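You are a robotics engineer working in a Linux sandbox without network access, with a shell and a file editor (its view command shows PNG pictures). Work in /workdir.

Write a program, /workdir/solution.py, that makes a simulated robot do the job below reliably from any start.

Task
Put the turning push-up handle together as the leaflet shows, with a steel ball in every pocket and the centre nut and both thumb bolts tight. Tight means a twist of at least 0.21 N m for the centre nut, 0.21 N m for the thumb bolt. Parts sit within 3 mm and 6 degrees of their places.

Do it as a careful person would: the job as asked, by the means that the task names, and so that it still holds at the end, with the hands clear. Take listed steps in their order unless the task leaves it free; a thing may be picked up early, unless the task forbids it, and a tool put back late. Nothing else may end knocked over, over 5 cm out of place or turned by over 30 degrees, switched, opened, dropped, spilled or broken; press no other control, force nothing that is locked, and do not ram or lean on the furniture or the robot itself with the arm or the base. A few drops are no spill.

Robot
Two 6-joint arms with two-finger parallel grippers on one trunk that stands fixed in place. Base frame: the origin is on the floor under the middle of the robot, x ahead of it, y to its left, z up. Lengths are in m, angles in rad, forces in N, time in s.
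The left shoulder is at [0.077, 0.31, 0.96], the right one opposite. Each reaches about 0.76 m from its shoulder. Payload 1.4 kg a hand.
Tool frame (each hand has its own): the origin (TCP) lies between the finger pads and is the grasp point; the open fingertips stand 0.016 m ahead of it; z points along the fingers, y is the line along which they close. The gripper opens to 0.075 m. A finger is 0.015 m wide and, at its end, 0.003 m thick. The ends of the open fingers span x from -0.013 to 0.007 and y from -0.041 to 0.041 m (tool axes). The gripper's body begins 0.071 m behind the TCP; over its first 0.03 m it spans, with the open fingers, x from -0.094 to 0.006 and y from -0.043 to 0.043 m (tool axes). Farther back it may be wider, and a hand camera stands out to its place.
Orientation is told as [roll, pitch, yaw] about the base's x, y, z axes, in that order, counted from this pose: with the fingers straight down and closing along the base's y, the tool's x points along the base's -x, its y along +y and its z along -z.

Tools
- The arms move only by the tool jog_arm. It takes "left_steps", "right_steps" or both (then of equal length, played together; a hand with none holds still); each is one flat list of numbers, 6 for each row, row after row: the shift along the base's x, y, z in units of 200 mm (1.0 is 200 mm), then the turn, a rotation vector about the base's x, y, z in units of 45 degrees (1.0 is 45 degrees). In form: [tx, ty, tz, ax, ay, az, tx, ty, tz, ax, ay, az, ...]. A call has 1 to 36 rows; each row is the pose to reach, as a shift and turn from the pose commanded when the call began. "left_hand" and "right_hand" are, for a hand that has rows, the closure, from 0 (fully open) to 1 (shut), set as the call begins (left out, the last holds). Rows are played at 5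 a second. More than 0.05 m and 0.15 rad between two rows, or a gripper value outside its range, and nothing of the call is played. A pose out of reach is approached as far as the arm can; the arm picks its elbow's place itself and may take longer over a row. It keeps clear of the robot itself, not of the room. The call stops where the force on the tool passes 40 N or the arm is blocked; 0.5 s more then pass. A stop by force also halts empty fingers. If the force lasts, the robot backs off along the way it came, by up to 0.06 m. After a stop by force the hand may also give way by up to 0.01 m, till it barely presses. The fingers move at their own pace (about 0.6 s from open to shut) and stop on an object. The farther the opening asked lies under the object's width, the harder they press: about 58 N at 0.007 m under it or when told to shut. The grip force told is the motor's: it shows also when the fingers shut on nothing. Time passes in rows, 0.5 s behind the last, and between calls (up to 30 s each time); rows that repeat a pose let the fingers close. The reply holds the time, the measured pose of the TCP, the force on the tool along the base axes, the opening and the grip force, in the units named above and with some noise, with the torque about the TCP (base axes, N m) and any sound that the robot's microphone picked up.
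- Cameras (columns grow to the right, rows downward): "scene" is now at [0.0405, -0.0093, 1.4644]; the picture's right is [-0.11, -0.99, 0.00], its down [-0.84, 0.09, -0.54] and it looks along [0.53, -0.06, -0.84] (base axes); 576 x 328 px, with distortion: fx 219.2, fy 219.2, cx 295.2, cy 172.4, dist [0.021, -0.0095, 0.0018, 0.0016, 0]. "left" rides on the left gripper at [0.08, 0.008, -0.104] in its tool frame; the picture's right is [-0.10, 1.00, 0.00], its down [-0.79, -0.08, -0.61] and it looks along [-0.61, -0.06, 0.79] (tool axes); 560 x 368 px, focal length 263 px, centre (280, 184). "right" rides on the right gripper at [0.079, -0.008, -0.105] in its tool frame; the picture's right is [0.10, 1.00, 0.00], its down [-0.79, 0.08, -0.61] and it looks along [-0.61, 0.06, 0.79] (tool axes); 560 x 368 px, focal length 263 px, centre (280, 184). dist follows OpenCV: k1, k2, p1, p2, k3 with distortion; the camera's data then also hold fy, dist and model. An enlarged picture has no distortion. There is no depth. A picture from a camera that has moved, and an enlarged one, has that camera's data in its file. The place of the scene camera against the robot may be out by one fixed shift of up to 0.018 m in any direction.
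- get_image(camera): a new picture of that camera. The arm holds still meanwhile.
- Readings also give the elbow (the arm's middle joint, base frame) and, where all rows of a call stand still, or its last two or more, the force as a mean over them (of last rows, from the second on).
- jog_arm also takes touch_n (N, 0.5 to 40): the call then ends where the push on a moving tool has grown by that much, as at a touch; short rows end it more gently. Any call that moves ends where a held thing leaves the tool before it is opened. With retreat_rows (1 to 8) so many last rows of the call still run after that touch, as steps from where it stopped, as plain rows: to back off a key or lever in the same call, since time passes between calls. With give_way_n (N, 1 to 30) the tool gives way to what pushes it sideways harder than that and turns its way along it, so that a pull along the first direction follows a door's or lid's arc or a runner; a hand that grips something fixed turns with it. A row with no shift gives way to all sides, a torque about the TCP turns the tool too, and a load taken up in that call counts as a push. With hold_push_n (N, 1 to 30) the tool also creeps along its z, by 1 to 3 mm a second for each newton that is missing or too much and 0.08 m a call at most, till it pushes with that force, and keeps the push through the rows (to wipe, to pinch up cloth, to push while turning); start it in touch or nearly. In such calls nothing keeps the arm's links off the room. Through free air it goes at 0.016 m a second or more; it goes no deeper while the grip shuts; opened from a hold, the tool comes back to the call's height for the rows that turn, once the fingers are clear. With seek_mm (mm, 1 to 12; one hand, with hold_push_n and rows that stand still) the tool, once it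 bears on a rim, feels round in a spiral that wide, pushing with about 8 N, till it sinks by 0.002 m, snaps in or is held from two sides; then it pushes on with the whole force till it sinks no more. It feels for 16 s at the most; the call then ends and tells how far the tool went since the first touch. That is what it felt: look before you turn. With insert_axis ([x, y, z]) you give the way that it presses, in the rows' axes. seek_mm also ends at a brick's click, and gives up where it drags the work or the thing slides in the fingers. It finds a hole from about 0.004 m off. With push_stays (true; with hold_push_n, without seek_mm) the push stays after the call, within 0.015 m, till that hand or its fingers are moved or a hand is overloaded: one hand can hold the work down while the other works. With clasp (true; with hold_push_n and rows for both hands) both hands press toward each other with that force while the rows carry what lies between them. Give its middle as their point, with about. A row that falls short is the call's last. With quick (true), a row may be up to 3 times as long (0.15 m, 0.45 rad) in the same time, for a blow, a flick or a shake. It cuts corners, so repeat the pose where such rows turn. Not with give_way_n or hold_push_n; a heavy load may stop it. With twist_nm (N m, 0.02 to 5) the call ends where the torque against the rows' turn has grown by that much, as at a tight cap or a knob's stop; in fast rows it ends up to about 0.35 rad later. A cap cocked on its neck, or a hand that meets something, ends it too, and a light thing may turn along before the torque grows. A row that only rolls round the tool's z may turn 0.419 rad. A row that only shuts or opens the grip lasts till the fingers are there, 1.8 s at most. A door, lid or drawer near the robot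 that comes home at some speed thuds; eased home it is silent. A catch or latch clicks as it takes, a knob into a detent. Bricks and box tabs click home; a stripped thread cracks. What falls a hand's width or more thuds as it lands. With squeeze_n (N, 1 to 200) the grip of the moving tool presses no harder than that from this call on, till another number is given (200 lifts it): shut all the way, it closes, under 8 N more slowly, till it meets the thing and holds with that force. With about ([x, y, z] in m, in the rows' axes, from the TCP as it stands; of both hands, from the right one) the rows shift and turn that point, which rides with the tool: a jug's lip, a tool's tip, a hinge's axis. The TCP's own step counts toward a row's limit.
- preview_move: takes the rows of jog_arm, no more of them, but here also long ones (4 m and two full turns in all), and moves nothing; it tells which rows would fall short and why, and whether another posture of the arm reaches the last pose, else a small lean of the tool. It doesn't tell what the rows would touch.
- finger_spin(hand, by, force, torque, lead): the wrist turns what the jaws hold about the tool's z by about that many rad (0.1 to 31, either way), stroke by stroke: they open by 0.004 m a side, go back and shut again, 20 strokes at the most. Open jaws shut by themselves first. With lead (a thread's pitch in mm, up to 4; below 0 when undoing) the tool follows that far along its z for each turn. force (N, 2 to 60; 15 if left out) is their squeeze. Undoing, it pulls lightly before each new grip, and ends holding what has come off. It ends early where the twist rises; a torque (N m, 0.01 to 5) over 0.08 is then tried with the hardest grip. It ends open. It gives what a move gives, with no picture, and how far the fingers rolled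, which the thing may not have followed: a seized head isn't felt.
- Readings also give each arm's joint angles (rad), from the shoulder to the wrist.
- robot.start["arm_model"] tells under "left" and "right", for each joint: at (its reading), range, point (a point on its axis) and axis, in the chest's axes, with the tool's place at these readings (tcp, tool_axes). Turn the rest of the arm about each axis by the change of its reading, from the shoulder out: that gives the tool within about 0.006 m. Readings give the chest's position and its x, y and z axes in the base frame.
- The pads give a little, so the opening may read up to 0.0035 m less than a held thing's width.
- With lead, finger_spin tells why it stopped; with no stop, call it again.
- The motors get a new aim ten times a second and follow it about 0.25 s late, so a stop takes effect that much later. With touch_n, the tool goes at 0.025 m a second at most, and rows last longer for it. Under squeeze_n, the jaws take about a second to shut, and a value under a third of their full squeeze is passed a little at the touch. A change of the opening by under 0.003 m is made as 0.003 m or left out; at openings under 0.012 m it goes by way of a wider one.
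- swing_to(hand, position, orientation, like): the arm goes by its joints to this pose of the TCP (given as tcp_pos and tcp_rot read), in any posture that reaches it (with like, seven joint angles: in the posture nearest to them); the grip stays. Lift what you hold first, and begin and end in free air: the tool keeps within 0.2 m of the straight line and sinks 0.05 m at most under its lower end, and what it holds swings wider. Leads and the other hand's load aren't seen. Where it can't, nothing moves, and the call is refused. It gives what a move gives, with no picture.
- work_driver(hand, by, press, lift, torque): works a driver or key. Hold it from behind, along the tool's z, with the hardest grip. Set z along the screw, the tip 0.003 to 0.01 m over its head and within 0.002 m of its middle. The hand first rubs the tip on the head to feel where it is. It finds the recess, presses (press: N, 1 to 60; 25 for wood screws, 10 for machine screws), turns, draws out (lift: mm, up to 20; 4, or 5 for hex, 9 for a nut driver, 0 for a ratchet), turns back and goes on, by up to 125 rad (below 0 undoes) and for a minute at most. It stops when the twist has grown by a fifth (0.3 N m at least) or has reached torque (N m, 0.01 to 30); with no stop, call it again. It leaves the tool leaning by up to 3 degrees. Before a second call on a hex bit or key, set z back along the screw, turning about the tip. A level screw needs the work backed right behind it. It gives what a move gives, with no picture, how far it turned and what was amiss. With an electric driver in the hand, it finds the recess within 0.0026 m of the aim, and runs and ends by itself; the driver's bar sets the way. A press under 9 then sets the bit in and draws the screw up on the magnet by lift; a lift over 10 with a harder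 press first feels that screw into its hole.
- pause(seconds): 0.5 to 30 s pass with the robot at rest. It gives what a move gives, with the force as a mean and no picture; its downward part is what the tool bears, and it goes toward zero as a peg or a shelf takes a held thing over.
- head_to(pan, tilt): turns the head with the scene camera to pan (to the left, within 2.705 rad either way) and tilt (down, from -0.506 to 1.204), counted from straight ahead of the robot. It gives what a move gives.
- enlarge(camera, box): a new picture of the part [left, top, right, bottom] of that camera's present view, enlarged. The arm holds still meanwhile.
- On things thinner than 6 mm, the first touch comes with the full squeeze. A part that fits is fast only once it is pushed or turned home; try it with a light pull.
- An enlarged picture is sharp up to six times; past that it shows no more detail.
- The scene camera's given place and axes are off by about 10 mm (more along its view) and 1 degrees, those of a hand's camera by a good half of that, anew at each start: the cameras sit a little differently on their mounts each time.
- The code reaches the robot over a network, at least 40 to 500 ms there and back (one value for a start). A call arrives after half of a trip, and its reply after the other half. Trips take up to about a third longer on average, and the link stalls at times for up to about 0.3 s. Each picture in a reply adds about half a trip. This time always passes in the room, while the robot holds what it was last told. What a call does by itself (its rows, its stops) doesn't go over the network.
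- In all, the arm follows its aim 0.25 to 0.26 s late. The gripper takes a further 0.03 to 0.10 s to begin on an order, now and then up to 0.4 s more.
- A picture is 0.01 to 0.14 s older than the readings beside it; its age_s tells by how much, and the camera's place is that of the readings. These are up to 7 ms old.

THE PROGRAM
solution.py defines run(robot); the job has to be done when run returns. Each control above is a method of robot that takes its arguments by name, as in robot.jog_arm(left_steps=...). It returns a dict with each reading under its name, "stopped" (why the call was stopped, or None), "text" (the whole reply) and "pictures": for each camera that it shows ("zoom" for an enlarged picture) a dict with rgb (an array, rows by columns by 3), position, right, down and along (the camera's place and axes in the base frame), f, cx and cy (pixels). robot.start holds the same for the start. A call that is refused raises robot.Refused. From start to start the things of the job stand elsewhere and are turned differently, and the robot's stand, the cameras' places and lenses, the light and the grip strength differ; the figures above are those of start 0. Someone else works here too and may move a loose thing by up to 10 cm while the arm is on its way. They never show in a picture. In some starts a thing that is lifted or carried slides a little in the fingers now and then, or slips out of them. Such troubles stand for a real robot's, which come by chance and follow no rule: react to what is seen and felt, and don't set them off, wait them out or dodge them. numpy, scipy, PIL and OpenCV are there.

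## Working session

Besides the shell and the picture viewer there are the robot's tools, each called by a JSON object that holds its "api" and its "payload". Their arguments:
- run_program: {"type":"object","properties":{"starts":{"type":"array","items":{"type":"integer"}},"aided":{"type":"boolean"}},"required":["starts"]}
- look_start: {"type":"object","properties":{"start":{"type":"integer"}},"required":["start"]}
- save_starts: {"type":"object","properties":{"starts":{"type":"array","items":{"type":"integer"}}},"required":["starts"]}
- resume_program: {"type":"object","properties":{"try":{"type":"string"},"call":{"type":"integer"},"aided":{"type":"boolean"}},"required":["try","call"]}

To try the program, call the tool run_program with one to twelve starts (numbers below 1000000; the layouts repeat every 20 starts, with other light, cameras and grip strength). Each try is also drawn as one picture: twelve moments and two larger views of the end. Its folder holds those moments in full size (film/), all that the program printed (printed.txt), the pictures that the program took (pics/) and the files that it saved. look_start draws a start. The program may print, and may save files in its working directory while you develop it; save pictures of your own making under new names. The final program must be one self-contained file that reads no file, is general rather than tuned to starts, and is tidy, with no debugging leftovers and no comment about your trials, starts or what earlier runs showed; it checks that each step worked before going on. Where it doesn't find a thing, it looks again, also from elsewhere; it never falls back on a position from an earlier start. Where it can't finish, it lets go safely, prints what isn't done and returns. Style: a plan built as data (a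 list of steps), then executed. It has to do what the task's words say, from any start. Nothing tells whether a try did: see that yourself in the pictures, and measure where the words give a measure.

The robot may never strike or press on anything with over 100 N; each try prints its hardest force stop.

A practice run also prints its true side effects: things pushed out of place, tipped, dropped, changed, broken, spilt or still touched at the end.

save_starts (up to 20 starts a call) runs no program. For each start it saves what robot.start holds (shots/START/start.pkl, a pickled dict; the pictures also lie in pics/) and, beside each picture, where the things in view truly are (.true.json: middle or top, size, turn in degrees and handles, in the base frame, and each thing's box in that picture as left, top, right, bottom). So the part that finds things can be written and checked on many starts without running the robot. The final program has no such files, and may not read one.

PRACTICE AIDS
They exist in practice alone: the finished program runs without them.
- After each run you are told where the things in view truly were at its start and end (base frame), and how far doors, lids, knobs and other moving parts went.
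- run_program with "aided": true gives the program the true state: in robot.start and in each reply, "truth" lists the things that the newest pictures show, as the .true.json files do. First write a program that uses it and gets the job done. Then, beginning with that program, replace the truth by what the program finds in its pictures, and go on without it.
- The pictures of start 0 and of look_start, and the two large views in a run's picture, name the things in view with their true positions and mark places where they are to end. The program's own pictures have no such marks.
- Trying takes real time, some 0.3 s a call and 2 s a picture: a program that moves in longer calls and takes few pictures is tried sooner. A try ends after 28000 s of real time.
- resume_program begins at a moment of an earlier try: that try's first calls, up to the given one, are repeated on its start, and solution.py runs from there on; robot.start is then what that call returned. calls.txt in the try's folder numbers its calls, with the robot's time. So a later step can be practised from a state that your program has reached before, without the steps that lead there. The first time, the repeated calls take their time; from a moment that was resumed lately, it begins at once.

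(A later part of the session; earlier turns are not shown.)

View /workdir/pics/m.png

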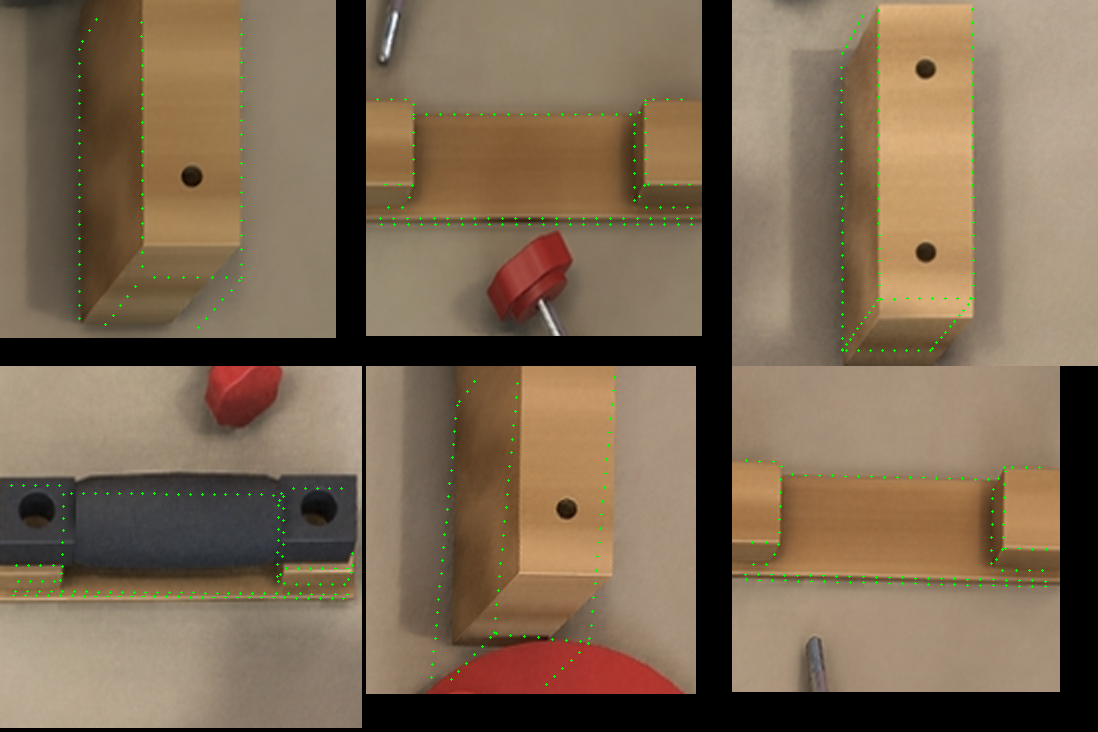

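```bash
cd /workdir; ls -la src dev; wc -l src/*
```

```text
dev:
total 50768
drwxr-xr-x 3 agent agent     4096 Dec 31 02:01 .
drwxr-xr-x 8 agent agent     4096 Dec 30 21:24 ..
drwxr-xr-x 2 agent agent     4096 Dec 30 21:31 __pycache__
-rw-r--r-- 1 agent agent        0 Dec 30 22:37 aimat.py
-rw-r--r-- 1 agent agent      365 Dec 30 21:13 base.pkl
-rw-r--r-- 1 agent agent     4421 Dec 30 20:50 base0.py
-rw-r--r-- 1 agent agent     2332 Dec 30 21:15 cal.pkl
-rw-r--r-- 1 agent agent      394 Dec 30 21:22 fing.pkl
-rw-r--r-- 1 agent agent     1232 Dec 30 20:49 kin0.py
-rw-r--r-- 1 agent agent     3157 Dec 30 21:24 lib.py
-rw-r--r-- 1 agent agent 51303637 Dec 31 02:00 maps.pkl
-rw-r--r-- 1 agent agent      616 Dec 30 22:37 mont.py
-rw-r--r-- 1 agent agent    82342 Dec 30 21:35 obs.pkl
-rw-r--r-- 1 agent agent     1631 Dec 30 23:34 off.py
-rw-r--r-- 1 agent agent   380829 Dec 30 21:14 poses.pkl
-rw-r--r-- 1 agent agent     7457 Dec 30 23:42 rig.py
-rw-r--r-- 1 agent agent      305 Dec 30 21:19 show.py
-rw-r--r-- 1 agent agent    25775 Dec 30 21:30 survey.pkl
-rw-r--r-- 1 agent agent      198 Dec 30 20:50 t0.py
-rw-r--r-- 1 agent agent      341 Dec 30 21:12 t1.py
-rw-r--r-- 1 agent agent      269 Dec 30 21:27 t10.py
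-rw-r--r-- 1 agent agent     2374 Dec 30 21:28 t11.py
-rw-r--r-- 1 agent agent     1148 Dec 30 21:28 t12.py
-rw-r--r-- 1 agent agent     2242 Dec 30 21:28 t13.py
-rw-r--r-- 1 agent agent      815 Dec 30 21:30 t14.py
-rw-r--r-- 1 agent agent     1291 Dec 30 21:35 t15.py
-rw-r--r-- 1 agent agent     1988 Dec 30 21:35 t16.py
-rw-r--r-- 1 agent agent     1225 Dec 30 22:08 t17.py
-rw-r--r-- 1 agent agent      524 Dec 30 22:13 t18.py
-rw-r--r-- 1 agent agent     1094 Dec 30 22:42 t19.py
-rw-r--r-- 1 agent agent      588 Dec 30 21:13 t2.py
-rw-r--r-- 1 agent agent      485 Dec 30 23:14 t20.py
-rw-r--r-- 1 agent agent      872 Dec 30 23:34 t21.py
-rw-r--r-- 1 agent agent      484 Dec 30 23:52 t22.py
-rw-r--r-- 1 agent agent     1400 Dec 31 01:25 t23.py
-rw-r--r-- 1 agent agent      558 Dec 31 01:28 t24.py
-rw-r--r-- 1 agent agent      833 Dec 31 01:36 t25.py
-rw-r--r-- 1 agent agent     1484 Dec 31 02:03 t26.py
-rw-r--r-- 1 agent agent      879 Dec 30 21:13 t3.py
-rw-r--r-- 1 agent agent      720 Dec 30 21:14 t4.py
-rw-r--r-- 1 agent agent     1632 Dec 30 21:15 t5.py
-rw-r--r-- 1 agent agent      890 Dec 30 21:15 t6.py
-rw-r--r-- 1 agent agent     1084 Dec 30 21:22 t7.py
-rw-r--r-- 1 agent agent     2076 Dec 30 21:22 t8.py
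-rw-r--r-- 1 agent agent     2110 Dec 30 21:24 t9.py
-rw-r--r-- 1 agent agent    10157 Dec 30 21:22 vis0.py

src:
total 92
drwxr-xr-x 2 agent agent  4096 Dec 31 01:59 .
drwxr-xr-x 8 agent agent  4096 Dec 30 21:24 ..
-rw-r--r-- 1 agent agent  4679 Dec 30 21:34 a_geometry.py
-rw-r--r-- 1 agent agent  7114 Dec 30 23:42 b_shapes.py
-rw-r--r-- 1 agent agent  8011 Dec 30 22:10 c_parts.py
-rw-r--r-- 1 agent agent  8823 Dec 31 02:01 d_fit.py
-rw-r--r-- 1 agent agent  7676 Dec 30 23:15 e_arm.py
-rw-r--r-- 1 agent agent  5863 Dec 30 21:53 f_room.py
-rw-r--r-- 1 agent agent  6093 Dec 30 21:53 g_calibrate.py
-rw-r--r-- 1 agent agent  4986 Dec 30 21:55 h_grasp.py
-rw-r--r-- 1 agent agent  2950 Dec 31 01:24 i_feel.py
-rw-r--r-- 1 agent agent 11957 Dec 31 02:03 j_survey.py
  167 src/a_geometry.py
  137 src/b_shapes.py
  171 src/c_parts.py
  167 src/d_fit.py
  161 src/e_arm.py
  124 src/f_room.py
  122 src/g_calibrate.py
  104 src/h_grasp.py
   51 src/i_feel.py
  208 src/j_survey.py
 1412 total
```

```bash
cd /workdir; cat src/a_geometry.py src/b_shapes.py src/c_parts.py
```

```text
"""Assembles the turning push-up handle: balls, bush, disc, nut, uprights, bar, bolts.

Parts are found with the head camera and measured by fitting edge models to the hand
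cameras' pictures. The arms are calibrated on the handle's base at the start. The job
itself is the list PLAN at the end of this file.
"""
import itertools
from dataclasses import dataclass, field

import cv2
import numpy as np
from scipy import ndimage
from scipy.optimize import least_squares
from scipy.spatial import ConvexHull
from scipy.spatial.transform import Rotation

# ---------------------------------------------------------------- geometry

EX, EY, EZ = np.eye(3)
DEG = np.pi / 180
TABLE_Z = 0.74


class Trouble(Exception):
    """A step did not work."""


def unit(v):
    return v / (np.linalg.norm(v, axis=-1, keepdims=True) + 1e-12)


def norm(v):
    return float(np.linalg.norm(v))


def rot(v):
    """Rotation matrix of a rotation vector."""
    return cv2.Rodrigues(np.asarray(v, float))[0]


def rotvec(R):
    return Rotation.from_matrix(R).as_rotvec()


def rx(a):
    return rot((a, 0, 0))


def ry(a):
    return rot((0, a, 0))


def rz(a):
    return rot((0, 0, a))


def pose(R=None, p=(0, 0, 0)):
    T = np.eye(4)
    if R is not None:
        T[:3, :3] = R
    T[:3, 3] = p
    return T


def inv(T):
    return pose(T[:3, :3].T, -T[:3, :3].T @ T[:3, 3])


def apply(T, P):
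    return np.asarray(P, float) @ T[:3, :3].T + T[:3, 3]


def shifted(T, d):
    return pose(T[:3, :3], T[:3, 3] + d)


def turned(T, w, pivot):
    """T turned by the rotation vector w about a point."""
    R = rot(w)
    return pose(R @ T[:3, :3], pivot + R @ (T[:3, 3] - pivot))


def swing(a, b):
    """Shortest rotation vector that takes direction a to direction b."""
    axis = np.cross(a, b)
    return unit(axis) * np.arctan2(norm(axis), a @ b)


def offset(A, B):
    """Shift and turn that take pose A to pose B."""
    return np.r_[B[:3, 3] - A[:3, 3], rotvec(B[:3, :3] @ A[:3, :3].T)]


def moved(T, x):
    return pose(rot(x[3:]) @ T[:3, :3], T[:3, 3] + x[:3])


def heading(v):
    return float(np.arctan2(v[1], v[0]))


def wrap(a, period=2 * np.pi):
    return (a + period / 2) % period - period / 2


def tilt(T):
    return float(np.arccos(np.clip(T[2, 2], -1, 1)))


def standing(xy, yaw=0.0, z=TABLE_Z):
    return pose(rz(yaw), (xy[0], xy[1], z))


# ---------------------------------------------------------------- arm kinematics

SIDE = {"left": 1, "right": -1}
DOWN = np.diag([-1.0, 1.0, -1.0])
UPPER_ARM, FOREARM, WRIST = 0.264, (0.245, 0.06), 0.074
HAND = np.array([-0.044, 0, -0.1663])
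JOINT_LOW = np.array([-2.5, -1.536, -1.536, -3.107, -1.536, -2.059])
JOINT_HIGH = np.array([2.5, 2.059, 1.483, -0.035, 1.536, 2.059])


def shoulder(hand):
    return np.array([0.06, 0.3 * SIDE[hand], 0.96])


def links(hand, q):
    """Elbow, wrist pitch joint, wrist centre and tool pose at the joint angles q."""
    R = rz(q[0])
    p = shoulder(hand) + 0.02 * R[:, 0]
    points = []
    for angle, link in zip(q[1:4], ((0, 0, UPPER_ARM), (FOREARM[0], 0, FOREARM[1]), (0, 0, -WRIST))):
        R = R @ ry(angle)
        p = p + R @ link
        points.append(p)
    R = R @ rx(q[4]) @ rz(q[5])
    return np.array(points), pose(R @ DOWN, p + R @ HAND)


def forward(hand, q):
    return links(hand, q)[1]


def inverse(hand, T, stretch=False):
    """Joint angles for one tool pose or a stack of them; out of reach NaN, or the arm stretched toward it."""
    R = T[..., :3, :3] @ DOWN
    w = T[..., :3, 3] - R @ HAND - shoulder(hand)
    pan = np.arctan2(w[..., 1], w[..., 0])
    c, s = np.cos(pan)[..., None], np.sin(pan)[..., None]
    ahead, across = c * R[..., 0, :] + s * R[..., 1, :], c * R[..., 1, :] - s * R[..., 0, :]
    pitch = np.arctan2(ahead[..., 2], R[..., 2, 2])
    x = np.hypot(w[..., 0], w[..., 1]) - 0.02 + WRIST * np.sin(pitch)
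    z = w[..., 2] + WRIST * np.cos(pitch)
    fore = np.hypot(*FOREARM)
    cos_bend = (x * x + z * z - UPPER_ARM ** 2 - fore ** 2) / (2 * UPPER_ARM * fore)
    bend = np.where((abs(cos_bend) <= 1) | stretch, np.arccos(np.clip(cos_bend, -1, 1)), np.nan)
    lift = np.arctan2(x, z) - np.arctan2(fore * np.sin(bend), UPPER_ARM + fore * np.cos(bend))
    elbow = bend - np.arctan2(*FOREARM)
    return np.stack([pan, lift, elbow, pitch - lift - elbow, np.arcsin(np.clip(-across[..., 2], -1, 1)),
                     np.arctan2(across[..., 0], across[..., 1])], -1)


def slack(q):
    """How far the joints are from their ends and the elbow from being straight (rad)."""
    room = np.minimum(q - JOINT_LOW, JOINT_HIGH - q).min(-1)
    return np.nan_to_num(np.minimum(room, 0.5 * (q[..., 2] + np.arctan2(*FOREARM))), nan=-1.0)
# ---------------------------------------------------------------- edge models

GRAIN = 0.0004


class Shape:
    """A part's edges, for fitting to pictures, and its solids, for what they hide."""

    def __init__(self):
        self.edges = np.zeros((0, 13))  # point, tangent, two face normals, outline-only flag
        self.flanks = []                # surfaces of revolution: frame, heights, radii
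        self.tubes = []                 # x, y, inner and outer radius, bottom, top
        self.hulls = []                 # convex solids as half-spaces
        self.sphere = None

    def edge(self, P, tangent, n1, n2, outline_only=False):
        columns = [np.broadcast_to(c, P.shape) for c in (P, tangent, n1, n2)]
        self.edges = np.vstack([self.edges, np.c_[np.hstack(columns), np.full(len(P), outline_only)]])
        return self

    def line(self, a, b, n1=(0, 0, 0), n2=(0, 0, 0), outline_only=False):
        a, b = np.array(a, float), np.array(b, float)
        count = max(3, int(norm(b - a) / GRAIN))
        P = a + np.outer((np.arange(count) + 0.5) / count, b - a)
        return self.edge(P, unit(b - a), n1, n2, outline_only)

    def circle(self, x, y, z, r, face=1, wall=1, outline_only=False):
        """Rim between a flat face (up 1, down -1) and a wall (outer 1, inner -1)."""
        a = np.linspace(0, 2 * np.pi, int(2 * np.pi * r / GRAIN), endpoint=False)
        out = np.c_[np.cos(a), np.sin(a), 0 * a]
        return self.edge((x, y, z) + r * out, np.cross(EZ, out), face * EZ, wall * out, outline_only)

    def flank(self, z, r, frame=np.eye(4)):
        heights = np.arange(z[0] + GRAIN, z[-1], GRAIN)
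        self.flanks.append((frame, heights, np.interp(heights, z, r)))
        return self

    def tube(self, inner, outer, z0, z1, x=0.0, y=0.0, rims=True):
        self.tubes.append((x, y, inner, outer, z0, z1))
        if z1 - z0 > 0.0048:
            self.flank((z0 + 0.0005, z1 - 0.0005), (outer, outer), pose(p=(x, y, 0)))
        if rims:
            self.circle(x, y, z1, outer).circle(x, y, z0, outer, -1)
            if inner:
                self.circle(x, y, z1, inner, 1, -1).circle(x, y, z0, inner, -1, -1)
        return self

    def hull(self, points):
        self.hulls.append(np.unique(ConvexHull(points).equations.round(7), axis=0))
        return self

    def box(self, low, high):
        span = np.array([low, high], float)
        for i, j, k in ((0, 1, 2), (1, 2, 0), (2, 0, 1)):
            for s, t in itertools.product((0, 1), repeat=2):
                a = np.zeros(3)
                a[i], a[j], a[k] = span[0, i], span[s, j], span[t, k]
                self.line(a, a + np.eye(3)[i] * (span[1, i] - span[0, i]),
                          np.eye(3)[j] * (2 * s - 1), np.eye(3)[k] * (2 * t - 1))
        return self.hull(list(itertools.product(*span.T)))

    def star(self, radius, lobe, z0, z1):
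        """Six-lobed knob with a lobe along x."""
        def outline(count):
            a = np.linspace(0, 2 * np.pi, count, endpoint=False)
            P = (radius + lobe * np.cos(6 * a))[:, None] * np.c_[np.cos(a), np.sin(a), 0 * a]
            return P, unit(np.roll(P, -1, 0) - np.roll(P, 1, 0))
        P, along = outline(216)
        self.edge(P + z1 * EZ, along, EZ, np.cross(along, EZ))
        self.edge(P + z0 * EZ, along, -EZ, np.cross(along, EZ))
        P, _ = outline(72)
        faces = np.cross(unit(np.roll(P, -1, 0) - P), EZ)
        for i in np.flatnonzero((np.arange(72) + 2) % 12 < 5):
            self.line(P[i] + (z0 + 0.001) * EZ, P[i] + (z1 - 0.001) * EZ, faces[i - 1], faces[i], True)
        self.tubes.append((0, 0, 0, radius - lobe, z0, z1))
        return self

    def join(self, other, place):
        """Adds another upright shape, shifted to a place."""
        T = pose(p=place)
        self.edges = np.vstack([self.edges, other.edges + np.r_[place, np.zeros(10)]])
        self.flanks += [(T @ frame, z, r) for frame, z, r in other.flanks]
        self.tubes += [tuple(np.add(tube, (*place[:2], 0, 0, place[2], place[2]))) for tube in other.tubes]
        return self

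    def outline(self, eye, spacing):
        """Points and tangents of the edges turned to an eye, about `spacing` apart."""
        stride = max(1, int(round(spacing / GRAIN)))
        E = self.edges[::stride]
        sight = eye - E[:, :3]
        front1, front2 = (sight * E[:, 6:9]).sum(1) >= 0, (sight * E[:, 9:12]).sum(1) >= 0
        E = E[np.where(E[:, 12] > 0, front1 != front2, front1 | front2)]
        points, tangents = [E[:, :3]], [E[:, 3:6]]
        for frame, z, r in self.flanks:
            e = apply(inv(frame), eye)
            slope, z, r = np.gradient(r, z)[::stride], z[::stride], r[::stride]
            cosine = (r + slope * (e[2] - z)) / max(np.hypot(e[0], e[1]), 1e-6)
            slope, z, r, cosine = (v[abs(cosine) < 0.98] for v in (slope, z, r, cosine))
            for side in (1, -1):
                a = heading(e) + side * np.arccos(cosine)
                points.append(apply(frame, np.c_[r * np.cos(a), r * np.sin(a), z]))
                tangents.append(np.c_[slope * np.cos(a), slope * np.sin(a), 1 + 0 * a] @ frame[:3, :3].T)
        if self.sphere:
            sight, share = unit(eye), self.sphere / norm(eye)
            a = np.linspace(0, 2 * np.pi, max(24, 126 // stride), endpoint=False)
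            out = np.c_[np.cos(a), np.sin(a), 0 * a] @ rot(swing(EZ, sight)).T
            points.append(self.sphere * (share * sight + np.sqrt(max(1 - share ** 2, 0)) * out))
            tangents.append(np.cross(sight, out))
        return np.vstack(points), np.vstack(tangents)

    def hides(self, eye, P, skin=0.0002):
        """Which of the points lie behind this part, seen from the eye."""
        reach = np.linalg.norm(P - eye, axis=1)
        D = (P - eye) / reach[:, None] + 1e-9
        hidden = np.zeros(len(P), bool)
        flat = D[:, 0] ** 2 + D[:, 1] ** 2
        for x, y, inner, outer, z0, z1 in self.tubes:
            ox, oy = eye[0] - x, eye[1] - y
            t0, t1 = (z0 + skin - eye[2]) / D[:, 2], (z1 - skin - eye[2]) / D[:, 2]
            mid = -(ox * D[:, 0] + oy * D[:, 1]) / flat
            half = np.sqrt(np.maximum(mid * mid - (ox * ox + oy * oy - (outer - skin) ** 2) / flat, 0))
            near = np.maximum(np.maximum(np.minimum(t0, t1), mid - half), 0)
            far = np.minimum(np.minimum(np.maximum(t0, t1), mid + half), reach)
            through = far > near
            if inner:
                widest = np.maximum(*(np.hypot(ox + t * D[:, 0], oy + t * D[:, 1]) for t in (near, far)))
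                through &= widest > inner + skin
            hidden |= through
        for planes in self.hulls:
            rate = D @ planes[:, :3].T + 1e-12
            t = -(planes[:, :3] @ eye + planes[:, 3] + skin) / rate
            near, far = np.where(rate < 0, t, 0).max(1), np.where(rate > 0, t, 9).min(1)
            hidden |= np.maximum(near, 0) < np.minimum(far, reach)
        if self.sphere:
            t = np.clip(-D @ eye, 0, reach)
            hidden |= np.linalg.norm(eye + t[:, None] * D, axis=1) < self.sphere - skin
        return hidden
# ---------------------------------------------------------------- the parts

POCKETS = [0.052 * rz(k * np.pi / 3)[:, 0] for k in range(6)]
PLATE_TOP, STUD_STEP, STUD_TOP = 0.012, 0.038, 0.054
BALL_RADIUS = 0.008
SOCKET_X, SOCKET_FLOOR, SOCKET_TOP = 0.055, 0.017, 0.0255
SHOULDER, SPIGOT_TOP = 0.055, 0.061
BAR_HALF = 0.0077
BOLT_SHANK, BOLT_LENGTH = 0.0753, 0.091
ALONG_X = pose(ry(np.pi / 2))


@dataclass(eq=False)
class Kind:
    name: str
    shape: Shape
    solids: list        # frame, half sizes and whether it is a cylinder along z
    height: float       # of its middle over its origin
    radius: float       # of a sphere round it
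    fold: int           # its symmetry about z, 0 for a round part
    clear: float = 0.5  # the share of its edges that a true fit finds


def cylinder(r, z0, z1, x=0.0, y=0.0, frame=np.eye(4)):
    return frame @ pose(p=(x, y, (z0 + z1) / 2)), np.array([r, r, (z1 - z0) / 2]), True


def brick(low, high):
    return pose(p=np.add(low, high) / 2), np.subtract(high, low) / 2, False


def base_kind():
    shape = Shape().tube(0, 0.0797, 0.0023, 0.011)
    for x, y, _ in POCKETS:
        shape.tube(0.0085, 0.0123, PLATE_TOP, 0.0166, x, y)
    shape.tube(0, 0.0059, PLATE_TOP, STUD_STEP, rims=False).circle(0, 0, STUD_STEP, 0.0059)
    shape.tube(0, 0.004, STUD_STEP, STUD_TOP, rims=False).circle(0, 0, STUD_TOP, 0.003)
    solids = [cylinder(0.08, 0, PLATE_TOP), cylinder(0.006, 0, STUD_TOP)]
    return Kind("base", shape, solids + [cylinder(0.0123, 0, 0.0166, x, y) for x, y, _ in POCKETS], 0.012, 0.082, 6)


def ball_kind():
    shape = Shape()
    shape.sphere = 0.0079
    return Kind("ball", shape, [cylinder(BALL_RADIUS, -BALL_RADIUS, BALL_RADIUS)], 0, 0.008, 0, 0.35)


def disc_kind():
    shape, solids = Shape().tube(0.01055, 0.074, 0, 0.008), [cylinder(0.074, 0, 0.008)]
    for x in (SOCKET_X, -SOCKET_X):
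        shape.tube(0, 0.0159, 0.008, SOCKET_FLOOR, x, rims=False)
        shape.tube(0.0116, 0.0159, SOCKET_FLOOR, SOCKET_TOP, x, rims=False)
        shape.circle(x, 0, SOCKET_TOP, 0.0159).circle(x, 0, SOCKET_TOP, 0.0116, 1, -1).circle(x, 0, 0.008, 0.0159, -1)
        shape.circle(x, 0, SOCKET_FLOOR, 0.0032, 1, -1).circle(x, 0, SOCKET_FLOOR, 0.0116, -1, -1)
        solids.append(cylinder(0.016, 0, SOCKET_TOP, x))
    return Kind("disc", shape, solids, 0.01, 0.076, 2, 0.4)


def bar_kind():
    x = np.linspace(-0.0402, 0.0402, 21)
    r = 0.0148 + 0.0013 * np.cos(x / 0.0402 * np.pi / 2)
    shape, solids = Shape().flank(x[1:-1], r[1:-1], ALONG_X), [cylinder(0.0163, -0.04, 0.04, frame=ALONG_X)]
    shape.hull([rx(a) @ (u, v, 0) for u, v in zip(x[::5], r[::5]) for a in np.arange(16) * np.pi / 8])
    for side in (1, -1):
        ends = sorted((side * 0.0402, side * 0.0698))
        low, high = (ends[0], -0.0129, -BAR_HALF), (ends[1], 0.0129, BAR_HALF)
        shape.box(low, high)
        for face in (1, -1):
            shape.circle(side * SOCKET_X, 0, face * BAR_HALF, 0.0068, face, 0.0)
        solids.append(brick(low, high))
    return Kind("bar", shape, solids, 0, 0.072, 2)


def bolt_kind():
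    shape = Shape().star(0.01375, 0.0008, 0.0794, BOLT_LENGTH).tube(0, 0.0103, BOLT_SHANK, 0.0794)
    shape.tube(0, 0.0028, 0.002, BOLT_SHANK, rims=False).circle(0, 0, 0.0004, 0.0015, -1)
    solids = [cylinder(0.003, 0, BOLT_SHANK), cylinder(0.0145, 0.079, BOLT_LENGTH), cylinder(0.0103, 0.075, 0.08)]
    return Kind("bolt", shape, solids, BOLT_LENGTH / 2, 0.049, 6, 0.45)


def fixture_kind(name, boxes, rings=()):
    shape = Shape()
    for low, high in boxes:
        shape.box(low, high)
    for x, y in rings:
        shape.tube(0.0083, 0.011, 0.008, 0.011, x, y)
    solids = [brick(*box) for box in boxes] + [cylinder(0.011, 0, 0.011, x, y) for x, y in rings]
    return Kind(name, shape, solids, boxes[-1][1][2] / 2, norm(boxes[0][1]), 2, 0.4)


BASE, BALL, DISC, BAR, BOLT = base_kind(), ball_kind(), disc_kind(), bar_kind(), bolt_kind()
BUSH = Kind("bush", Shape().tube(0.0065, 0.0099, 0, 0.026), [cylinder(0.01, 0, 0.026)], 0.013, 0.017, 0, 0.6)
NUT = Kind("nut", Shape().star(0.01468, 0.0009, 0.0058, 0.0166).circle(0, 0, 0.0166, 0.004, 1, -1),
           [cylinder(0.0155, 0, 0.0166)], 0.0083, 0.018, 6)
UPRIGHT = Kind("upright", Shape().tube(0, 0.0108, 0, SHOULDER).tube(0.00365, 0.0061, SHOULDER, SPIGOT_TOP),
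               [cylinder(0.011, 0, SHOULDER), cylinder(0.006, 0, SPIGOT_TOP)], 0.0305, 0.033, 0, 0.4)
TRAY_RINGS = list(itertools.product((-0.036, 0, 0.036), (-0.02, 0.02)))
TRAY = fixture_kind("tray", [((-0.057, -0.041, 0), (0.057, 0.041, 0.008))], TRAY_RINGS)
REST = fixture_kind("rest", [((-0.075, -0.02, 0), (0.075, 0.02, 0.003)),
                             ((-0.072, -0.016, 0.003), (-0.044, 0.016, 0.014)),
                             ((0.044, -0.016, 0.003), (0.072, 0.016, 0.014))])
BLOCK = fixture_kind("block", [((-0.06, -0.018, 0), (0.06, 0.018, 0.045))])


@dataclass(eq=False)
class Thing:
    kind: Kind
    pose: np.ndarray
    seat: str = None    # its place in the handle, once it is there

    @property
    def middle(self):
        return apply(self.pose, self.kind.height * EZ)

    def solids(self):
        return [(self.pose @ frame, half, is_round) for frame, half, is_round in self.kind.solids]


def distance_to(solids, P):
    """Signed distance of points from the nearest of the solids."""
    flat = P.reshape(-1, 3).astype(np.float32)
    best = np.full(len(flat), 1.0, np.float32)
    low, high = flat.min(0), flat.max(0)
    for T, half, is_round in solids:
        if norm(np.clip(T[:3, 3], low, high) - T[:3, 3]) > norm(half) + 0.12:
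            continue
        Q = abs((flat - T[:3, 3].astype(np.float32)) @ T[:3, :3].astype(np.float32))
        a, b, c = (Q[:, k] - np.float32(half[k]) for k in range(3))
        if is_round:
            a, b = np.hypot(Q[:, 0], Q[:, 1]) - np.float32(half[0]), np.float32(-1)
        outside = np.sqrt(np.maximum(a, 0) ** 2 + np.maximum(b, 0) ** 2 + np.maximum(c, 0) ** 2)
        np.minimum(best, outside + np.minimum(np.maximum(np.maximum(a, b), c), 0), out=best)
    return best.reshape(P.shape[:-1])


# ---------------------------------------------------------------- the gripper

FULL_GAP = 0.075
FINGER_FRONT = 0.0066
FINGER = np.array([(0.016, -0.005, 0.003), (0.008, -0.012, 0.0042), (0.0, -0.0195, 0.0057),    # z, back edge's x
                   (-0.01, -0.028, 0.0075), (-0.021, -0.038, 0.012), (-0.0325, -0.049, 0.017),  # and thickness
                   (-0.045, -0.07, 0.022), (-0.058, -0.094, 0.026)])


def finger_points(gap, side):
    return np.array([(x, side * (gap / 2 + y), z) for z, back, thick in FINGER
                     for x in np.linspace(back, FINGER_FRONT, 3 if z > -0.03 else 5) for y in (0, thick)])


def finger_shape(gap):
    """The fingers' solids, and those of their edges that the hand's camera sees sharply."""
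    lines = [((0.0067, 0.00303, 0.0145), (0.0067, 0.00707, -0.008)),
             ((0.00693, 0.00866, -0.014), (0.00693, 0.01668, -0.033)),
             ((-0.0053, -0.00008, 0.0155), (-0.02961, 0.00065, -0.0115)),
             ((0.0056, -0.00008, 0.016), (-0.0038, -0.00008, 0.016)),
             ((0.0066, 0, 0.016), (0.0066, 0.0018, 0.016))]
    edges, solids = Shape(), Shape()
    for side in (1, -1):
        for line in lines:
            edges.line(*(np.array(line) + (0, gap / 2, 0)) * (1, side, 1))
        points = finger_points(gap, side)
        solids.hull(points[points[:, 2] > -0.015]).hull(points[points[:, 2] < -0.005])
    return edges, solids


def hand_spheres(gap):
    """Centres (tool frame) and radii that cover the fingers, the gripper's body and its camera."""
    fingers = np.vstack([finger_points(gap, side) for side in (1, -1)])
    body = [(x, y, z, 0.02) for x in (-0.076, -0.044, -0.012) for y in (-0.03, 0, 0.03) for z in (-0.088, -0.12)]
    camera = [(0.082, 0, -0.113, 0.026), (0.055, 0, -0.125, 0.02), (0.025, 0, -0.13, 0.02)]
    return np.vstack([np.c_[fingers, np.zeros(len(fingers))], body, camera, [(-0.044, 0, -0.155, 0.05)]])
```

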